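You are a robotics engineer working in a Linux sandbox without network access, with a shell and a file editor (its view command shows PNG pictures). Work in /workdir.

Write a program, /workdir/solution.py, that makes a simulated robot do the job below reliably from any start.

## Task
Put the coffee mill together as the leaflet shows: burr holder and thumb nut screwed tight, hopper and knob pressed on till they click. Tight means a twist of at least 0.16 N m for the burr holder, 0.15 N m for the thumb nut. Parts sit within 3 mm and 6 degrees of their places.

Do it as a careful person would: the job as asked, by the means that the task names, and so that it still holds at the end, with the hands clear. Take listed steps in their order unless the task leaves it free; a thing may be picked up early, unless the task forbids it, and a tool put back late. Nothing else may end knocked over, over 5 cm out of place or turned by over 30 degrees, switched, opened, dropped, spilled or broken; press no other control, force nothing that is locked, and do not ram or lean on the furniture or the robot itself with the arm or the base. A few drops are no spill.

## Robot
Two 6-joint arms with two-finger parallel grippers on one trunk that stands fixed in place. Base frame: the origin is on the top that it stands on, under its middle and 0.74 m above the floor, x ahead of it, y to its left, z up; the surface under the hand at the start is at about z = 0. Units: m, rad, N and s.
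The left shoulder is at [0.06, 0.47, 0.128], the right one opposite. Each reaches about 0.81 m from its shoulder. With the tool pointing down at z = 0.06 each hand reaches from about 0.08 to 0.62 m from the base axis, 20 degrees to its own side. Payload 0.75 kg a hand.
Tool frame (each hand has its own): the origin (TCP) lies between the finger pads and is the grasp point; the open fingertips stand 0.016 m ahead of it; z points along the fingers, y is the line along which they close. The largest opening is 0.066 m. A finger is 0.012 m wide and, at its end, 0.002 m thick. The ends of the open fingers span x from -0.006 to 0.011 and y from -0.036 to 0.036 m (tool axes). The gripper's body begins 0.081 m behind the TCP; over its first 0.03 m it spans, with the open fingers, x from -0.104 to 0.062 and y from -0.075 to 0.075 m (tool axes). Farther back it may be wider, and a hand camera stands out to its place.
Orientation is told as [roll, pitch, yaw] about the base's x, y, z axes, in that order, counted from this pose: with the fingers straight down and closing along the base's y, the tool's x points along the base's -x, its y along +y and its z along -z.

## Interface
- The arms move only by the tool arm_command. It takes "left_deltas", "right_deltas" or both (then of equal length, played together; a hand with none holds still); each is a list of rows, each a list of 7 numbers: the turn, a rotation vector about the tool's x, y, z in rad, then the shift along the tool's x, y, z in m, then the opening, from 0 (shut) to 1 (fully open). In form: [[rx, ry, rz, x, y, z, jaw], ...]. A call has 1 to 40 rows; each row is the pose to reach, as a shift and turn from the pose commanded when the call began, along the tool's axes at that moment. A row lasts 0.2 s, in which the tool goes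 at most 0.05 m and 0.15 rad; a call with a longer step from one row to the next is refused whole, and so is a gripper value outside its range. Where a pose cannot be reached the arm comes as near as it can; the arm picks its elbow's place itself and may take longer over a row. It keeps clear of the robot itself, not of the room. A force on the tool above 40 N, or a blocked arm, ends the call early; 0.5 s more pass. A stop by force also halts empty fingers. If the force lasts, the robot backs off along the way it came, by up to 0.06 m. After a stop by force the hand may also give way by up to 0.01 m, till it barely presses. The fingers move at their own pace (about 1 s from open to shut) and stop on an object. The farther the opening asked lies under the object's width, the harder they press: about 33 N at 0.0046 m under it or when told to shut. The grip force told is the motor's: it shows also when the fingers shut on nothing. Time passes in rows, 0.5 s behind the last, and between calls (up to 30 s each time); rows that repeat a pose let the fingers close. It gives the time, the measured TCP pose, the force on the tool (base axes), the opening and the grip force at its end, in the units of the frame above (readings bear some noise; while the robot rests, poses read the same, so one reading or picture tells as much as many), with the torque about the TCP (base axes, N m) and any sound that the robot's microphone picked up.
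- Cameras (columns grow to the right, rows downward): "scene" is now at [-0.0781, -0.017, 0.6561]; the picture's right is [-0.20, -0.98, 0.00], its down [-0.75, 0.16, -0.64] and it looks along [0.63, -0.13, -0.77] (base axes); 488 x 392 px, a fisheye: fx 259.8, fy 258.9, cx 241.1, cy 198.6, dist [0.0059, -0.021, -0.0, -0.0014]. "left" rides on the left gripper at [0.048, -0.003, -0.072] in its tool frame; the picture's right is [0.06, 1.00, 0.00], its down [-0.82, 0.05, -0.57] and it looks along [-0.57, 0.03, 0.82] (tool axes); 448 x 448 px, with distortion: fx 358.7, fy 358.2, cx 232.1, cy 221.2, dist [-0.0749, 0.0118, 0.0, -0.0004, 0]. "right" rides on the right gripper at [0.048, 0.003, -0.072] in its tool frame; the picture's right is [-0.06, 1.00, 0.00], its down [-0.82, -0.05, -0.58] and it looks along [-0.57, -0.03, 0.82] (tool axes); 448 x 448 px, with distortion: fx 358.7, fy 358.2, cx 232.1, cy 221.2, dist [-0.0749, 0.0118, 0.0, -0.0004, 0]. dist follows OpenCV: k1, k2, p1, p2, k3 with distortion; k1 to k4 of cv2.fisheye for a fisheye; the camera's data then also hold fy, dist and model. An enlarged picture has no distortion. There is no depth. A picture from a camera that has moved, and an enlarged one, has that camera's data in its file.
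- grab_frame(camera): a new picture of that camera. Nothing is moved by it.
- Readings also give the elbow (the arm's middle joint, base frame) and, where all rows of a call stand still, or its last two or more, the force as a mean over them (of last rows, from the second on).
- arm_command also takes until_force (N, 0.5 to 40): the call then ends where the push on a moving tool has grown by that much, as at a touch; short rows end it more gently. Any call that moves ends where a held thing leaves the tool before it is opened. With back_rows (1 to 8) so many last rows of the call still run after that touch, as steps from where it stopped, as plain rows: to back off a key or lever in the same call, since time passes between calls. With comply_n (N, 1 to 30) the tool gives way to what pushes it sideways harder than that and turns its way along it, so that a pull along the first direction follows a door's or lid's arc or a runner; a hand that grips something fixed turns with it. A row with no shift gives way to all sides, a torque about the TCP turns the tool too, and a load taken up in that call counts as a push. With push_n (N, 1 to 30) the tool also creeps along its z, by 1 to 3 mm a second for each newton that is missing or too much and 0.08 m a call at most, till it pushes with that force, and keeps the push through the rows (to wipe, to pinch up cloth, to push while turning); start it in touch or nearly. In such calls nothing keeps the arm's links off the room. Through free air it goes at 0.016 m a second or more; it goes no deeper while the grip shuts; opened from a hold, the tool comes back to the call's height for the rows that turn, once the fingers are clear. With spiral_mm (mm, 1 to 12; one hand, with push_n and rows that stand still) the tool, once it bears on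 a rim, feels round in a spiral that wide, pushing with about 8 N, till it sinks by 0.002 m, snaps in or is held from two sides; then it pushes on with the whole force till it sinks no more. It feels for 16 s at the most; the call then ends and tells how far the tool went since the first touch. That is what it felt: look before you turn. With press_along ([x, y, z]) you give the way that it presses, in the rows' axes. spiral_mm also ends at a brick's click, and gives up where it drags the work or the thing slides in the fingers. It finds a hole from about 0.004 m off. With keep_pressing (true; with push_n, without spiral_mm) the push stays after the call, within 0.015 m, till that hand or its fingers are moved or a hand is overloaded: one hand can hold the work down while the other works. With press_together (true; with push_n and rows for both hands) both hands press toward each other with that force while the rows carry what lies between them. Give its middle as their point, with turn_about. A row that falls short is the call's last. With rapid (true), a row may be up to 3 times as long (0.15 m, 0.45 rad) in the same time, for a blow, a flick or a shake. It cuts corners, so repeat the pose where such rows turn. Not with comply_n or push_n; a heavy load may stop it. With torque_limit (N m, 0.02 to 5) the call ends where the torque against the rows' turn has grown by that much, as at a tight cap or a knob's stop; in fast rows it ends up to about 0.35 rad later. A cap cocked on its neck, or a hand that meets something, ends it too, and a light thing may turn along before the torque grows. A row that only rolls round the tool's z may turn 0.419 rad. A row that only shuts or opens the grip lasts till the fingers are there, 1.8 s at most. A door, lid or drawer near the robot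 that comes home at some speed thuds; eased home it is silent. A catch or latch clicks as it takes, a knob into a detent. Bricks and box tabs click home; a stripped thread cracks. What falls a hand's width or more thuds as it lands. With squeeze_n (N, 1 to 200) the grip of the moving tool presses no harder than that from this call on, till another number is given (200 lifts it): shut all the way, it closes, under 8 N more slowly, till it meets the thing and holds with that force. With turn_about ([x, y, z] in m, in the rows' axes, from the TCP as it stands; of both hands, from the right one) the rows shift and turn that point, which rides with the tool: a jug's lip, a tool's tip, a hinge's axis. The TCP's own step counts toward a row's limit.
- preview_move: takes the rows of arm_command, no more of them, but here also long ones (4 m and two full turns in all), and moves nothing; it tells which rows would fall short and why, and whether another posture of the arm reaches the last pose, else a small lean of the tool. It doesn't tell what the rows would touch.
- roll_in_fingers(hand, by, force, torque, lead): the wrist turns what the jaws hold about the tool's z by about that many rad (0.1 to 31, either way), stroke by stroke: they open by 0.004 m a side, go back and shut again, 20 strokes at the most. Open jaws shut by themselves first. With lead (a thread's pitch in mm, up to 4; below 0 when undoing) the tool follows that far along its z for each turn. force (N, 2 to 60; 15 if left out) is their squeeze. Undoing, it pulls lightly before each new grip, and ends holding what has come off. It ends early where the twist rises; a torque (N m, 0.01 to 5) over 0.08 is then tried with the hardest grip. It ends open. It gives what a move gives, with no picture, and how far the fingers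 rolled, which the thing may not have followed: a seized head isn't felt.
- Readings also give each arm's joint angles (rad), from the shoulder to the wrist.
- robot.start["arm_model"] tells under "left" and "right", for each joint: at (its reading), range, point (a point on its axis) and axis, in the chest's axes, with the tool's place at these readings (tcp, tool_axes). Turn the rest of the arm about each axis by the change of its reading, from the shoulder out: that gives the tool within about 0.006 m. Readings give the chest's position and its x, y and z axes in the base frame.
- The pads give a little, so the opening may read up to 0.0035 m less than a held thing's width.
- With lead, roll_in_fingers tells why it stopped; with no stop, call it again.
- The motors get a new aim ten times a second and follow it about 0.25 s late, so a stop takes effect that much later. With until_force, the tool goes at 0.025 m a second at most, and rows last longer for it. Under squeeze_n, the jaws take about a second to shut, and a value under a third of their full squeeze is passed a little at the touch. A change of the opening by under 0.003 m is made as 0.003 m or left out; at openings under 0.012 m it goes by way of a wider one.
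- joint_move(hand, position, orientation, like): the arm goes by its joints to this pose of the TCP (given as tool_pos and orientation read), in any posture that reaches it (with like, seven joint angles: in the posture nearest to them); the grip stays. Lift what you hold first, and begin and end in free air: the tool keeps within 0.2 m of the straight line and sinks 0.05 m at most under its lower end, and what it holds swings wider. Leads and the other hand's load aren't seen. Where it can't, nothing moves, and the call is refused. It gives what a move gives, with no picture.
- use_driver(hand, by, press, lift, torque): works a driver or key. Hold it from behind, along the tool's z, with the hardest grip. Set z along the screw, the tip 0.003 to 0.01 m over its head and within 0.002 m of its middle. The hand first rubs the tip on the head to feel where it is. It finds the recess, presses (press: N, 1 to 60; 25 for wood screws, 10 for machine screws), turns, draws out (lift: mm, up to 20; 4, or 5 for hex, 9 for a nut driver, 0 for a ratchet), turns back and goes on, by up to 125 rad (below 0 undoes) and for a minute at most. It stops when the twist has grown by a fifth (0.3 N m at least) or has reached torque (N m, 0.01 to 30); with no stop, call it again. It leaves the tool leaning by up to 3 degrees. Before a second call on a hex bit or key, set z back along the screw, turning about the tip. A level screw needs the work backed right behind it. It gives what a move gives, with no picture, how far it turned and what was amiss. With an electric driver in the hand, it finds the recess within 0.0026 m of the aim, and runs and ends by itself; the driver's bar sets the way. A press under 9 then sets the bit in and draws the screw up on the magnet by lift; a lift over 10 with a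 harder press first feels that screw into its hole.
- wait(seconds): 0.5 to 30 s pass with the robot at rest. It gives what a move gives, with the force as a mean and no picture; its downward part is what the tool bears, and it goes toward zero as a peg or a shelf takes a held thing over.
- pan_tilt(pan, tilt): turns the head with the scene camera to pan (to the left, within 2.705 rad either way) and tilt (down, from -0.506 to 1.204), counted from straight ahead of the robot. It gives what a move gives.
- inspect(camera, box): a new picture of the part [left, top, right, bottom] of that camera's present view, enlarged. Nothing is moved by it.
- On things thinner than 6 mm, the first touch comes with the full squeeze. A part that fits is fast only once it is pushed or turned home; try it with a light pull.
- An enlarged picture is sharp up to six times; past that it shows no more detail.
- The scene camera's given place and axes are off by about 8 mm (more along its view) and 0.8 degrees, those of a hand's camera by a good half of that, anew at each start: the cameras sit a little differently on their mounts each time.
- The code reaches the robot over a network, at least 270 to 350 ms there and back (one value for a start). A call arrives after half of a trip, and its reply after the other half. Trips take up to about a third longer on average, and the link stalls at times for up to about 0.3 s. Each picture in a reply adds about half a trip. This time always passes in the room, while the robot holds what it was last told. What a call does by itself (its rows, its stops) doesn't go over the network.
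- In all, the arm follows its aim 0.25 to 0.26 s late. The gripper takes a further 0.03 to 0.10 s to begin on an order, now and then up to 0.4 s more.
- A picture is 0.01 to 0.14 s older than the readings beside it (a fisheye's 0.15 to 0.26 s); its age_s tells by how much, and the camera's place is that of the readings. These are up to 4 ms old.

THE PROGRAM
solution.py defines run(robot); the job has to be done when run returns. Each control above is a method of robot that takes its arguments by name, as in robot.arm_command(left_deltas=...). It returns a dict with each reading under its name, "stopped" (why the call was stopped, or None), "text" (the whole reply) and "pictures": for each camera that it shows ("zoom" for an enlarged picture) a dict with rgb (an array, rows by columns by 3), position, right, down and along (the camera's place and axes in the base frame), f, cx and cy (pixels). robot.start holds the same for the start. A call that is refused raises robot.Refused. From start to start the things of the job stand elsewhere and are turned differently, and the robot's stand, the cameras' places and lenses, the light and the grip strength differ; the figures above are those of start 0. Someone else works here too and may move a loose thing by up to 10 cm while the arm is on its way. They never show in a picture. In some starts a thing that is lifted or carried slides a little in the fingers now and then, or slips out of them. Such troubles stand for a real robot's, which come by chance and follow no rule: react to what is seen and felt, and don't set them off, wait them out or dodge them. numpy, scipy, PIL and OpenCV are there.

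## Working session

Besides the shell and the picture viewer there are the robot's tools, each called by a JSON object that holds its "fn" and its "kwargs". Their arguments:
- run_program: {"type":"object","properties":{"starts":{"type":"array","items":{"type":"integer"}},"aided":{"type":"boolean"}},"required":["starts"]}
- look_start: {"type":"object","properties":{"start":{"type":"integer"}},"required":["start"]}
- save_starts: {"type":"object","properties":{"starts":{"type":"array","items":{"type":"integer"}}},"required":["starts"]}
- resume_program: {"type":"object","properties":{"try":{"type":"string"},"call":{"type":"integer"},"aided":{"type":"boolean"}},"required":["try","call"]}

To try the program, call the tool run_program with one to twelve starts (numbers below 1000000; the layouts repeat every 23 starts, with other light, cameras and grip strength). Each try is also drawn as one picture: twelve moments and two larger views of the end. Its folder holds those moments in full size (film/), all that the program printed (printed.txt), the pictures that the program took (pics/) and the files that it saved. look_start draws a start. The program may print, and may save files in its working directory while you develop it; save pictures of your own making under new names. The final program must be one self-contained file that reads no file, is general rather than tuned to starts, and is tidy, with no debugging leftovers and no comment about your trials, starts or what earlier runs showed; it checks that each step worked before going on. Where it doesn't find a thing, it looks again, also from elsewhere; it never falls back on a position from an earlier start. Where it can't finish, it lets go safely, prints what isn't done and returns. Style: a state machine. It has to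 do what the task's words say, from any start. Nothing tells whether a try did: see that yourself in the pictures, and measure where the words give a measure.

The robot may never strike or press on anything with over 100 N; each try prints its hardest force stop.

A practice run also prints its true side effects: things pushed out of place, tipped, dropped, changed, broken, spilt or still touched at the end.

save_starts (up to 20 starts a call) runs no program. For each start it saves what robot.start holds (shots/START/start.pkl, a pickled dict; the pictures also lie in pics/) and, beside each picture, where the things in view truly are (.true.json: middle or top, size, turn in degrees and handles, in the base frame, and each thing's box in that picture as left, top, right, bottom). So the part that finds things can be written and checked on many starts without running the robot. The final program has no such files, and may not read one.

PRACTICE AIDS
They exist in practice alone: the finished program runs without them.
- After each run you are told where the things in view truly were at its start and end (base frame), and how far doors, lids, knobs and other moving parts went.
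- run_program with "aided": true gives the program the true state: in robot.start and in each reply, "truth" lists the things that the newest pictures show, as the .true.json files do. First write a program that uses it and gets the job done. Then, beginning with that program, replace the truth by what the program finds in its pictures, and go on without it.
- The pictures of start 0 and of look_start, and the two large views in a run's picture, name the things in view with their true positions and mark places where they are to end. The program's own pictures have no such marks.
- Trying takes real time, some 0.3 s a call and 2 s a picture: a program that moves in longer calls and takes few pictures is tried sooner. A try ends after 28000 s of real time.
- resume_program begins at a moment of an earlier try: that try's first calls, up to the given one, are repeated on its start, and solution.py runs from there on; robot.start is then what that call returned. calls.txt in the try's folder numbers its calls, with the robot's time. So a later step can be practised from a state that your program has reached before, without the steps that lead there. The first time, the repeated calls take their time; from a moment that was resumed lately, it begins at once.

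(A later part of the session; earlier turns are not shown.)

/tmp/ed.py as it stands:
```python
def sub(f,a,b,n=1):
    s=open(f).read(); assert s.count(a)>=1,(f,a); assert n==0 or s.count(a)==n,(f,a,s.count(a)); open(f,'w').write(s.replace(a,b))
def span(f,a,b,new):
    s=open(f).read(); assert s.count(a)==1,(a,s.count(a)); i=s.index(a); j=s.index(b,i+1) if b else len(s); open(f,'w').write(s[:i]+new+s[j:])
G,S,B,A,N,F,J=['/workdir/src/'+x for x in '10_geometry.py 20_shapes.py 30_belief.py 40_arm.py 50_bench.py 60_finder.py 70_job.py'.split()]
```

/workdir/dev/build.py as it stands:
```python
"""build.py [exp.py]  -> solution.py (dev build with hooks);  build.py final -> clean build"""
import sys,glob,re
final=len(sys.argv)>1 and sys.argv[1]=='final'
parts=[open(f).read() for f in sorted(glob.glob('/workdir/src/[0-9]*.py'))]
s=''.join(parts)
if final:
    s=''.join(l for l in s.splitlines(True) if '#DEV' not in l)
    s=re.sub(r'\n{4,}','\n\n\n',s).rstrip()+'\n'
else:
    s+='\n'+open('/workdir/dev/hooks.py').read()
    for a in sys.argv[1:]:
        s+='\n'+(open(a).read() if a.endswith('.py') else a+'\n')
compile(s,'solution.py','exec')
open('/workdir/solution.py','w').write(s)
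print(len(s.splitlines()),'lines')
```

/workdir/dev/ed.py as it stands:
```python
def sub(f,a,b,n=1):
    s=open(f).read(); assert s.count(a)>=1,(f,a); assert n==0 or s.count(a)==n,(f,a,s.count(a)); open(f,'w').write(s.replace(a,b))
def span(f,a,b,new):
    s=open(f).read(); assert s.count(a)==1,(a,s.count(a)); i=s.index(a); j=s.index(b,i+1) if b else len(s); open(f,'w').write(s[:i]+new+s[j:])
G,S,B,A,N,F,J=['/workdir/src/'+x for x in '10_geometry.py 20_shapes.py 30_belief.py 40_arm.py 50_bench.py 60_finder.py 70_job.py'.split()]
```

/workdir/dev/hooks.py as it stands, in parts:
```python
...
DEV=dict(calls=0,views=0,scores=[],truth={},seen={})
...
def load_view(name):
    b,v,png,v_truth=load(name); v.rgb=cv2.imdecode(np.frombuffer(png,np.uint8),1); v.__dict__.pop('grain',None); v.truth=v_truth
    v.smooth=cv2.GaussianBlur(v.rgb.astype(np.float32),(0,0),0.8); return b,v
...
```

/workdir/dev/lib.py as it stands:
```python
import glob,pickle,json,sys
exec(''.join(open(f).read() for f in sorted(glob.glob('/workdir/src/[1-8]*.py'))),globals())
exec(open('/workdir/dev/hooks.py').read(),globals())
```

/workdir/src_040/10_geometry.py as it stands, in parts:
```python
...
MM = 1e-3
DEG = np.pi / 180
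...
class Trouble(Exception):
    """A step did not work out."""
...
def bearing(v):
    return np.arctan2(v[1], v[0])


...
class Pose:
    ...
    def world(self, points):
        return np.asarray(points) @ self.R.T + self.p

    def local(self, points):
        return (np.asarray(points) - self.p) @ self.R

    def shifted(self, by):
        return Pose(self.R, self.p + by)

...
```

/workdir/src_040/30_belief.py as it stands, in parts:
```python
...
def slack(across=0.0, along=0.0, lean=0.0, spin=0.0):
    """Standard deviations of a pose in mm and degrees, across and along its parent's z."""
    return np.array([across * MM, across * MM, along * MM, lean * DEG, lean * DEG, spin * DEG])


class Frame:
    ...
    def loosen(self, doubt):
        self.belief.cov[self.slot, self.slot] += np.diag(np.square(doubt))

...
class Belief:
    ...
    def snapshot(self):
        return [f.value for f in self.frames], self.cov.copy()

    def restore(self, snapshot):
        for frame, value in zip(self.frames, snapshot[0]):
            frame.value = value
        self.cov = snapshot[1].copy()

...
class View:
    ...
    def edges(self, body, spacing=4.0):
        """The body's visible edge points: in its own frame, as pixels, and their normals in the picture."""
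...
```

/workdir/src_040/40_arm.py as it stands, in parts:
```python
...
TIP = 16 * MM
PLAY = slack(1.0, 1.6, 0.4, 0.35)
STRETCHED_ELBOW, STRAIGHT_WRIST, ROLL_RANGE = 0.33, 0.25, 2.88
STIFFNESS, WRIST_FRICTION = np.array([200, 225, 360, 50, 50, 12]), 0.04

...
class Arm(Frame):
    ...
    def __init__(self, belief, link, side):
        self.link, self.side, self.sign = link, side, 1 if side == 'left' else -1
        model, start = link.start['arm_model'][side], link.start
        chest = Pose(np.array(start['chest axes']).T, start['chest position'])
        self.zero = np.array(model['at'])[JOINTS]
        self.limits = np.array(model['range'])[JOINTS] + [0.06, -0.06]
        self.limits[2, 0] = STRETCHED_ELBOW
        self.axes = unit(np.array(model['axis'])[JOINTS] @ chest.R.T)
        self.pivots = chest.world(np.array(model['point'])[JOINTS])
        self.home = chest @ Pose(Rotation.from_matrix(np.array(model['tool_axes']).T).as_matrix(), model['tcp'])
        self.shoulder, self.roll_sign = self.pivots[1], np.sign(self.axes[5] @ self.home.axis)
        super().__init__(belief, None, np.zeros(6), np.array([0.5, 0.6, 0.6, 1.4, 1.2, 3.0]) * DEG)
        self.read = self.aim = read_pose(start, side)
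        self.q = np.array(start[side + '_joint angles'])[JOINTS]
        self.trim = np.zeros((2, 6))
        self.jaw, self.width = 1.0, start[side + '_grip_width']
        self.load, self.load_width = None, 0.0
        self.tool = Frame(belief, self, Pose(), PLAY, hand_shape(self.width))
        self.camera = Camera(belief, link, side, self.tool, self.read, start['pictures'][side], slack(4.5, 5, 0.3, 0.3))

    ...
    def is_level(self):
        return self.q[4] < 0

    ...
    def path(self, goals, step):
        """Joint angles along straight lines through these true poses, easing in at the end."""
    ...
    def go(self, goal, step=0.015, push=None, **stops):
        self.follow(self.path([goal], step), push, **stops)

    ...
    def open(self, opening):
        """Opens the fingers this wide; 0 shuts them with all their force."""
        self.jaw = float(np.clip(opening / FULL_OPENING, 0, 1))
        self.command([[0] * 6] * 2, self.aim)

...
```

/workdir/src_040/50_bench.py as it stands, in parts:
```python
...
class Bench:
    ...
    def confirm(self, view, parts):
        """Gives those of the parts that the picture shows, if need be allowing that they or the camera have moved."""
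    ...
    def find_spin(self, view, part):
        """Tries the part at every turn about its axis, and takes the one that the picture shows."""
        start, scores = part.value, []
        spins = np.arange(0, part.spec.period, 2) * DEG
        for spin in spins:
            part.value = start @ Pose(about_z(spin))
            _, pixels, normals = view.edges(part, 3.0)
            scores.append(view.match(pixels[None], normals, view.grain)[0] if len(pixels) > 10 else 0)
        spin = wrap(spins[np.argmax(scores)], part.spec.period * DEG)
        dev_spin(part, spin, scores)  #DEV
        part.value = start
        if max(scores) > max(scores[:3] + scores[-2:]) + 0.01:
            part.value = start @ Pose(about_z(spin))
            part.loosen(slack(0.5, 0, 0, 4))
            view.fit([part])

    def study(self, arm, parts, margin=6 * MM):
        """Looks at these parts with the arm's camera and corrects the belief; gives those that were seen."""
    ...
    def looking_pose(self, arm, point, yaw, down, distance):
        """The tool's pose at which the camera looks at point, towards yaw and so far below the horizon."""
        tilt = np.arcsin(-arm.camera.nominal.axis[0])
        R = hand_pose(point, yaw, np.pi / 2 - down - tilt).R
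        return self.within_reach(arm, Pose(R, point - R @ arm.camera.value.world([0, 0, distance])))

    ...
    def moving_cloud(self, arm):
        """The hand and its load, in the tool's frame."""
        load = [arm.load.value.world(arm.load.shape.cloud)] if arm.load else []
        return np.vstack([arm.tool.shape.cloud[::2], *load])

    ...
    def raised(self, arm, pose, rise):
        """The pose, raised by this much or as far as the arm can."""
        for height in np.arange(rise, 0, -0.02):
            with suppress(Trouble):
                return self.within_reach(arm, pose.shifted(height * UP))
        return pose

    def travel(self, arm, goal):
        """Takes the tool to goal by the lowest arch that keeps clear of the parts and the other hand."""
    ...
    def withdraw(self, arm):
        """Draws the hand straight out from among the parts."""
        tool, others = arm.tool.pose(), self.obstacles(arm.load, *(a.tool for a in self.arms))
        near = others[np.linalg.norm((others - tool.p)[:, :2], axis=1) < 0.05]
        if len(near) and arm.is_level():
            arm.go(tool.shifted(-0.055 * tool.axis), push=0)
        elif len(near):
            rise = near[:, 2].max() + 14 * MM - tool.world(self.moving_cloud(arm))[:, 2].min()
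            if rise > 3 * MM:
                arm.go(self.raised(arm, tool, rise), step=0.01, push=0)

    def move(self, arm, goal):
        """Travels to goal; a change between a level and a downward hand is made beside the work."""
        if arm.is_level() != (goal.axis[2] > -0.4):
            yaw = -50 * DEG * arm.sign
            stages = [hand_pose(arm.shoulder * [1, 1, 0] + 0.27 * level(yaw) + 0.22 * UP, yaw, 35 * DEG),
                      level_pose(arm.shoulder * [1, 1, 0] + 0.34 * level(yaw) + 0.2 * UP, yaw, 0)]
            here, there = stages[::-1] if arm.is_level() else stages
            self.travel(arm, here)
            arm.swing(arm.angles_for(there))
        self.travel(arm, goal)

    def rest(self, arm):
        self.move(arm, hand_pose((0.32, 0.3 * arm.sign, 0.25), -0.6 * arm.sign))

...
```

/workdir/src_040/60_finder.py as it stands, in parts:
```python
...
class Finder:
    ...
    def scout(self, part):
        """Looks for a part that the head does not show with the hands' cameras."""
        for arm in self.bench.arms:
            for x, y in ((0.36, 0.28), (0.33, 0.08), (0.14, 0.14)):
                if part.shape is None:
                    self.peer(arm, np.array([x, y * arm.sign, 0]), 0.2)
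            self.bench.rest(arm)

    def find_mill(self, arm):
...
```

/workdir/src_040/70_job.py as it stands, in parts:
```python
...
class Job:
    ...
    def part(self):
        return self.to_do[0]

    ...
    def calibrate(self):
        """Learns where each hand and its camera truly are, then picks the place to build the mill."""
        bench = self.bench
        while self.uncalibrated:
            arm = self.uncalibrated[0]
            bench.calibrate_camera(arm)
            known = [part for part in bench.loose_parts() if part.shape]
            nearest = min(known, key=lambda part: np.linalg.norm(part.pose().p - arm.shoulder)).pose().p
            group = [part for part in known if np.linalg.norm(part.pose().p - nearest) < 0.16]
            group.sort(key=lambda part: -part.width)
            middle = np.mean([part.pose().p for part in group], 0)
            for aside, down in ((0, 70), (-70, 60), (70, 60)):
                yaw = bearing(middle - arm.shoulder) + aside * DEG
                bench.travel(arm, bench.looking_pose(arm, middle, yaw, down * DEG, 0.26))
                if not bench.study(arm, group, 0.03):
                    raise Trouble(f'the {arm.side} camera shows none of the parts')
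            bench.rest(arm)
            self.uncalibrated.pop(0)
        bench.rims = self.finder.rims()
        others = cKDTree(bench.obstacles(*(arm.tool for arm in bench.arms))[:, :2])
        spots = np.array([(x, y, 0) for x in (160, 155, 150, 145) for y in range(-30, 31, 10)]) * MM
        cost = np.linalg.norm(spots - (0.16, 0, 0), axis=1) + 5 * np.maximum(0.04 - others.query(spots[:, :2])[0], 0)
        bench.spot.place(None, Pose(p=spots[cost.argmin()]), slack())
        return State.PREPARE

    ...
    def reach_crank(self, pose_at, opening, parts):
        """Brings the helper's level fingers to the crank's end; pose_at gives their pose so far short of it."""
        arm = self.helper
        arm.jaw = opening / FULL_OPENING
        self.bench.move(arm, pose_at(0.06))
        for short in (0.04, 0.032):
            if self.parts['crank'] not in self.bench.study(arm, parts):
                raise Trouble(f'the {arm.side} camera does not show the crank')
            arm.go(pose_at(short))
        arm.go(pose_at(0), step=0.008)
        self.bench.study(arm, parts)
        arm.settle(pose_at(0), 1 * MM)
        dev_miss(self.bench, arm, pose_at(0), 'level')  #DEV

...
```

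View /tmp/m.png

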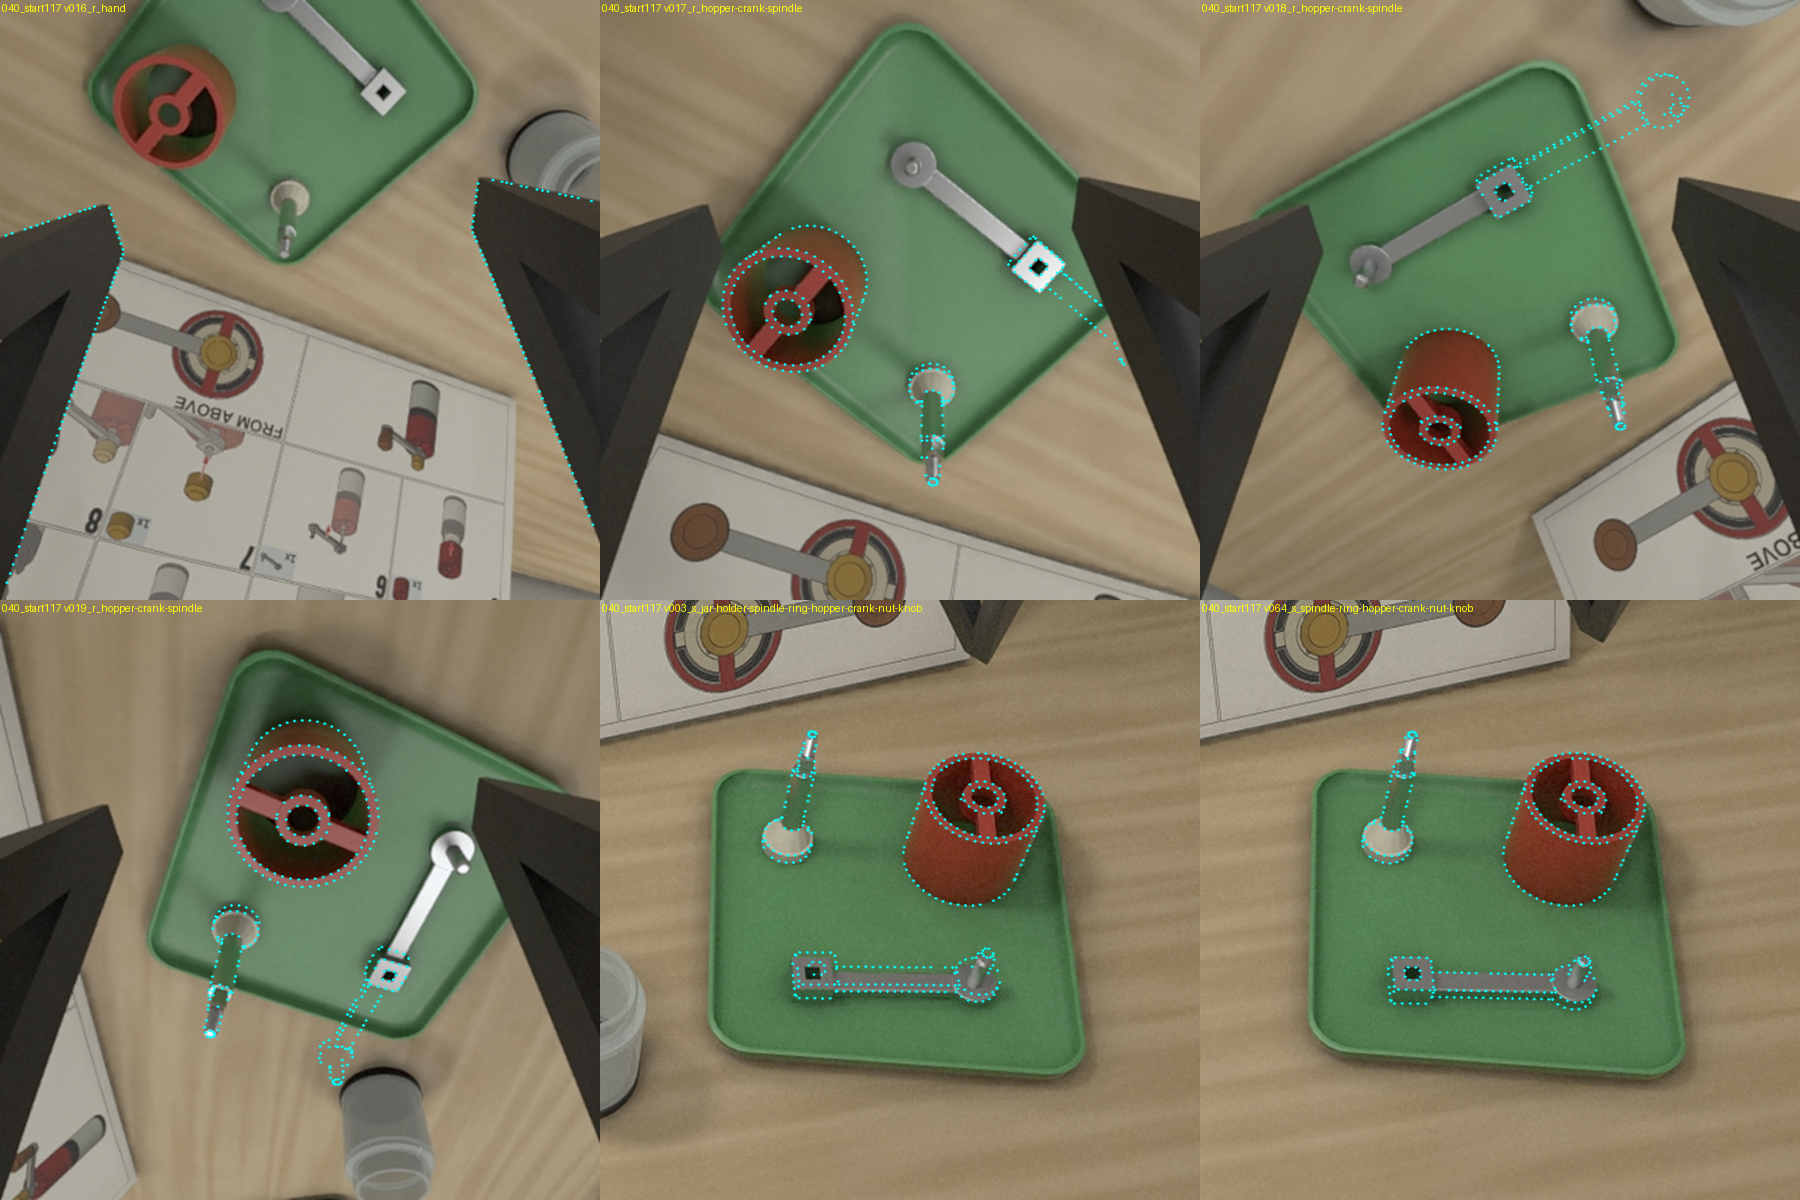

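```bash
cd /workdir; sed -n 10p runs/040_start117/log.txt; grep -o "spin(crank):-\?[0-9]*/[0-9.]*" runs/04*/log.txt runs/03[0-7]*/log.txt | grep -v "):-\?[0-9]/" | head -30
```

```text
[ 17   11.9]     v004_s spindle:0.85  holder:0.84 ring:0.88 nut:0.96 knob:1.00 knob:0.92 spindle:0.88 hopper:0.95 crank:0.74 crank:0.85   spin(spindle):-4/0.56/0.51 spin(holder):0/0.68/0.62 spin(ring):70/0.81/0.78 spin(spindle):-4/0.58/0.54 spin(crank):0/0.61/0.04 spin(crank):-180/0.68/0.12
runs/040_start117/log.txt:spin(crank):-180/0.68
runs/040_start118/log.txt:spin(crank):-10/0.13
runs/040_start120/log.txt:spin(crank):-10/0.26
```

```bash
cd /workdir; cat > /tmp/e.py <<'E'
exec(open('/workdir/dev/ed.py').read())
sub(N,"""        start, scores = part.value, []
""","""        start, scores, fewest = part.value, [], max(10, 0.75 * len(view.edges(part, 3.0)[0]))
""")
sub(N,"[0] if len(pixels) > 10 else 0)\n        spin =","[0] if len(pixels) > fewest else 0)\n        spin =")
span(N,"        near = others[np.linalg.norm((others - tool.p)[:, :2], axis=1) < 0.05]","    def move(self","""        level_hand = arm.is_level()
        near = others[np.linalg.norm((others - tool.p) * (1, 1, level_hand), axis=1) < 0.05]
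        if len(near) and level_hand:
            back = min(TIP + 28 * MM - tool.local(near)[:, 2].min(), 55 * MM)
            if back > 3 * MM:
                arm.go(tool.shifted(-back * tool.axis), push=0)
        elif len(near):
            rise = near[:, 2].max() + 14 * MM - tool.world(self.moving_cloud(arm))[:, 2].min()
            if rise > 3 * MM:
                arm.go(self.raised(arm, tool, rise), step=0.01, push=0)

""")
span(J,"        for short in (0.04, 0.032):","        arm.go(pose_at(0), step=0.008)","""        seen = self.bench.study(arm, parts)
        for short in (0.04, 0.032):
            arm.go(pose_at(short))
            seen += self.bench.study(arm, parts)
        if self.parts['crank'] not in seen:
            raise Trouble(f'the {arm.side} camera does not show the crank')
""")
span(J,"            for aside, down in ((0, 70), (-70, 60), (70, 60)):","            bench.rest(arm)\n            self.uncalibrated.pop(0)","""            before, good_looks = bench.belief.snapshot(), 0
            for aside, down in ((0, 70), (-70, 60), (70, 60)):
                yaw = bearing(middle - arm.shoulder) + aside * DEG
                bench.travel(arm, bench.looking_pose(arm, middle, yaw, down * DEG, 0.26))
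                good_looks += bool(bench.study(arm, group, 0.03))
            if good_looks < 2:
                bench.belief.restore(before)
                arm.loosen(JOINT_OFFSETS)
                raise Trouble(f'the {arm.side} camera does not show the parts')
""")
sub(A,"np.zeros(6), np.array([0.5, 0.6, 0.6, 1.4, 1.2, 3.0]) * DEG)","np.zeros(6), JOINT_OFFSETS)")
sub(A,"PLAY = slack(1.0, 1.6, 0.4, 0.35)\n","PLAY = slack(1.0, 1.6, 0.4, 0.35)\nJOINT_OFFSETS = np.array([0.5, 0.6, 0.6, 1.4, 1.2, 3.0]) * DEG\n")
E
python3 /tmp/e.py; grep -l crack runs/*/log.txt; grep -h "heard" runs/040*/log.txt | sed 's/.*heard: //' | sort | uniq -c
cat > /tmp/b.py <<'E'
exec(open('/workdir/dev/lib.py').read())
for d in sorted(glob.glob('/workdir/runs/040*')+glob.glob('/workdir/runs/037*')):
    f=sorted(glob.glob(d+'/views/v*'))[-1]
    b,v=load_view(f)
    for a in b.arms: print(d[-12:],a.side[0],np.degrees(a.value).round(1),((a.camera.value.p-a.camera.nominal.p)*1000).round(1))
E
python3 /tmp/b.py
```

```text
     51 None
     22 snap
/037_start10 l [ 0.   0.2  0.1  0.7 -1.3  0.8] [ 6.8  5.5 -3.3]
/037_start10 r [-0.8 -0.2  0.2  1.8 -0.6  1.8] [ 4.8 -0.6 -2.2]
/037_start11 l [ 0.3  0.3  0.1 -1.4 -1.2  1.3] [ 3.6  1.9 -3.3]
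/037_start11 r [ 0.3 -0.4  0.1  0.2 -1.8  3.7] [-8.3  5.   0.6]
/037_start12 l [ 0.2 -0.  -0.  -0.8 -0.4 -2.9] [ 0.8 -5.3  4.5]
/037_start12 r [-0.3  0.1  0.3  1.6 -1.1 -2.9] [-0.3  0.4  1.2]
s/037_start4 l [ 0.2  0.3 -0.2 -2.3  1.7 -0.3] [-5.5 -2.2  2.5]
s/037_start4 r [ 0.2 -0.2 -0.1  1.5 -1.1 -2.1] [-2.9  1.   4.2]
s/037_start5 l [ 0.2 -0.3  0.4  0.7 -1.6 -2.1] [-0.2  1.8  0.8]
s/037_start5 r [-1.4 -0.7  0.5  3.7 -0.2  2.2] [ 4.4  7.5 -7.2]
s/037_start7 l [-1.3 -0.3  0.6  4.1 -0.  -1.4] [ 3.6  0.6 -6.3]
s/037_start7 r [-0.1 -0.3  0.4  0.7 -0.1 -1.3] [-1.6 -2.8  1.7]
040_start110 l [ 0.6  0.4 -0.1 -1.  -0.4  2.2] [ 6.4 -2.9 -2.9]
040_start110 r [ 0.3 -0.1  0.1 -0.7 -0.   2.9] [-2.  -0.5  2.7]
040_start111 l [0. 0. 0. 0. 0. 0.] [  2.1   2.2 -11.9]
040_start111 r [0. 0. 0. 0. 0. 0.] [0. 0. 0.]
040_start112 l [ 0.6  0.1 -0.  -1.3  0.1  2.4] [ 1.5  5.8 -7. ]
040_start112 r [ 0.1 -0.1  0.2 -0.6  0.5  2.5] [-4.2 -0.5  7.8]
040_start113 l [ 0.9  0.6  0.4 -3.2  1.3  1. ] [ 0.3 -2.2  3.3]
040_start113 r [-1.  -0.3 -0.2  4.4  1.2 -2.2] [-4.3  4.2 10.6]
040_start114 l [ 0.1  0.2  0.2  1.1 -1.5  1.2] [-4.4  1.7 -0.6]
040_start114 r [ 0.7  0.2 -0.  -2.4 -0.1  0.6] [-0.1  5.3 -1.4]
040_start115 l [ 1.4  0.4  0.4 -3.7  0.1 -0.9] [-2.   3.2  1.5]
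040_start115 r [ 0.  -0.2 -0.1  0.3  1.5 -2.8] [-0.3  0.6 -0.7]
040_start116 l [-0.9 -0.3  0.7  1.9  0.   0.7] [-5.5  0.8  6.4]
040_start116 r [ 0.  -0.4  0.1  1.6 -1.2 -0.1] [-1.4 -2.6 -3.2]
040_start117 l [-0.   0.3 -0.3  1.7 -0.5  3.6] [-4.3  5.4  7.5]
040_start117 r [-0.3  0.   0.1 -0.3  1.1  2.5] [-6.2  3.2  7.2]
040_start118 l [-0.6  0.  -0.2  1.9 -0.   1.7] [ 1.3 -0.1 -0.1]
040_start118 r [ 1.   0.3  0.1 -3.4 -0.4 -2.4] [-5.2 -3.7 -0.5]
040_start119 l [ 0.2  0.2 -0.3 -2.3  1.9 -0.4] [ 5.9 -3.2 -8. ]
040_start119 r [ 0.3 -0.3 -0.2  1.4 -0.9 -1.8] [ 1.8  2.  -9.9]
040_start120 l [ 0.3 -0.2  0.4  0.7 -1.6 -1.6] [-0.  -3.1  4.9]
040_start120 r [-1.2 -0.8  0.5  3.8 -0.1  2.2] [ 0.9 -0.6 -1.9]
040_start121 l [-1.2 -0.4  0.5  3.1  0.8 -0.1] [ 2.8 -0.2  3.9]
040_start121 r [ 0.1  0.3 -0.   0.8  0.   1.4] [-0.7 -0.4  0. ]
```

```bash
cd /workdir; sed -i 's/JOINT_OFFSETS = np.array(\[0.5, 0.6, 0.6, 1.4, 1.2, 3.0\])/JOINT_OFFSETS = np.array([0.6, 0.6, 0.6, 2.0, 1.4, 3.0])/' src/40_arm.py; grep -n JOINT_OFFSETS src/*; nproc; cat > /tmp/a.py <<'E'
exec(open('/workdir/dev/lib.py').read())
b,v=load_view(glob.glob('/workdir/runs/040_start111/views/v013*')[0])
for a in b.arms:
    b.belief.cov[a.slot,:]=b.belief.cov[:,a.slot]=0; a.loosen(JOINT_OFFSETS)
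t=time.time()
print([p.name for p in b.confirm(v,[b.parts[k] for k in 'holder ring knob nut'.split()])],DEV['scores'],np.degrees(b.arms[0].value),time.time()-t)
for d in sorted(glob.glob('/workdir/runs/040*')):
    fs=sorted(glob.glob(d+'/views/v*'))
    for i,f in enumerate(fs[:-1]):
        if f.endswith('hand.pkl') and i<20:
            b,v=load_view(fs[i+1]); b.belief.restore(v.before); a=b.arms[v.camera.name=='right']
            b.belief.cov[a.slot,:]=b.belief.cov[:,a.slot]=0; a.loosen(JOINT_OFFSETS); DEV['scores'].clear(); t=time.time()
            b.confirm(v,[b.parts[k] for k in os.path.basename(fs[i+1])[:-4].split('_')[2].split('-')])
            print(d[-3:],a.side,DEV['scores'],np.degrees(a.value).round(1),round(time.time()-t,1))
E
python3 /tmp/a.py
```

```text
src/40_arm.py:7:JOINT_OFFSETS = np.array([0.6, 0.6, 0.6, 2.0, 1.4, 3.0]) * DEG
src/40_arm.py:31:        super().__init__(belief, None, np.zeros(6), JOINT_OFFSETS)
src/70_job.py:98:                arm.loosen(JOINT_OFFSETS)
2
['holder', 'ring', 'knob', 'nut'] ['holder:0.87 ring:0.97 knob:0.92 nut:0.94'] [ 0.33  0.22  0.16 -2.38  0.11 -1.92] 0.5168378353118896
110 left ['holder:0.87 ring:0.98 knob:0.88 nut:0.98'] [ 0.3  0.2  0.2 -0.1 -0.3  2. ] 0.5
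110 right ['hopper:0.93 crank:0.98 spindle:0.79'] [ 0.2  0.2 -0.2 -0.1 -0.2  2.1] 0.5
111 left ['holder:0.87 ring:0.97 knob:0.92 nut:0.94'] [ 0.3  0.2  0.2 -2.4  0.1 -1.9] 0.5
111 left ['holder:0.86 ring:0.98 knob:0.99 nut:0.95'] [ 0.3  0.2  0.2 -2.1  0.  -2. ] 0.5
112 left ['holder:0.88 ring:0.96 knob:0.88 nut:0.97'] [-0.   0.2  0.2 -1.1  0.2  1.9] 0.5
112 right ['hopper:0.95 crank:1.00 spindle:0.85'] [ 0.1  0.2 -0.1 -0.2  0.3  2. ] 0.3
113 left ['holder:0.91 ring:0.92 knob:0.88 nut:0.94'] [ 0.2  0.5  0.5 -2.3  1.2  0.7] 0.5
113 right ['hopper:0.93 crank:0.99 spindle:0.76'] [-0.3  0.  -0.1  4.2  0.7 -1.4] 0.3
114 left ['holder:0.87 ring:0.98 knob:0.90 nut:0.98'] [ 0.2  0.2  0.1  1.2 -0.9  1. ] 0.5
114 right ['hopper:0.96 crank:0.80 spindle:0.81'] [ 0.4 -0.1  0.1 -1.9  0.1  0.1] 0.7
115 left ['holder:0.89 ring:0.93 knob:0.97 nut:1.00'] [ 0.3  0.4  0.3 -2.9  0.1 -1.6] 0.5
115 right ['hopper:0.88 crank:0.94 spindle:0.74'] [ 0.2  0.1 -0.1  1.1  1.3 -2.5] 0.4
116 left ['holder:0.93 ring:0.98 knob:0.94 nut:0.97'] [-0.5  0.3  0.   2.   0.1  0.7] 0.4
116 right ['hopper:0.95 crank:0.90 spindle:0.84'] [ 0.1 -0.  -0.   1.5 -1.2 -0.2] 0.5
117 left ['holder:0.85 ring:0.95 knob:0.93 nut:0.95'] [-0.1  0.   0.1  2.1 -0.2  3.4] 0.7
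117 right ['hopper:0.96 crank:0.53/105 spindle:0.90', '| hopper:0.96 crank:0.54 spindle:0.89 gain -0.00'] [-0.1  0.   0.1 -0.4  0.8  1.9] 1.3
118 left ['holder:0.91 ring:0.98 knob:0.96 nut:0.97'] [-0.1  0.2  0.1  2.1 -0.1  1.8] 0.4
118 right ['hopper:0.95 crank:0.97 spindle:0.63/88', '| hopper:0.95 crank:0.96 spindle:0.68 gain 0.01'] [ 0.6 -0.   0.1 -2.6 -0.3 -2.8] 0.7
119 left ['holder:0.87 ring:0.91 knob:0.90 nut:0.97'] [ 0.   0.2  0.2 -1.9  0.7 -0.6] 0.4
119 right ['hopper:0.94 crank:0.93 spindle:0.79'] [ 0.2 -0.  -0.2  1.9 -0.7 -1.8] 0.5
120 left ['holder:0.90 ring:0.95 knob:0.99 nut:0.98'] [ 0.3  0.1  0.   1.4 -1.1 -1.2] 0.5
120 right ['hopper:0.86 crank:0.89 spindle:0.87'] [-0.5  0.  -0.   3.8 -0.1  2.5] 0.5
121 left ['holder:0.84 ring:0.96 knob:0.91 nut:0.91'] [-0.2  0.1  0.1  2.7  0.5 -0.4] 0.6
121 right ['hopper:0.95 crank:0.80 spindle:0.88'] [-0.1 -0.2  0.1  0.8  0.3  1.2] 0.5
```

```bash
cd /workdir; cp -r src src_041; python3 dev/build.py
```

```text
2048 lines
```

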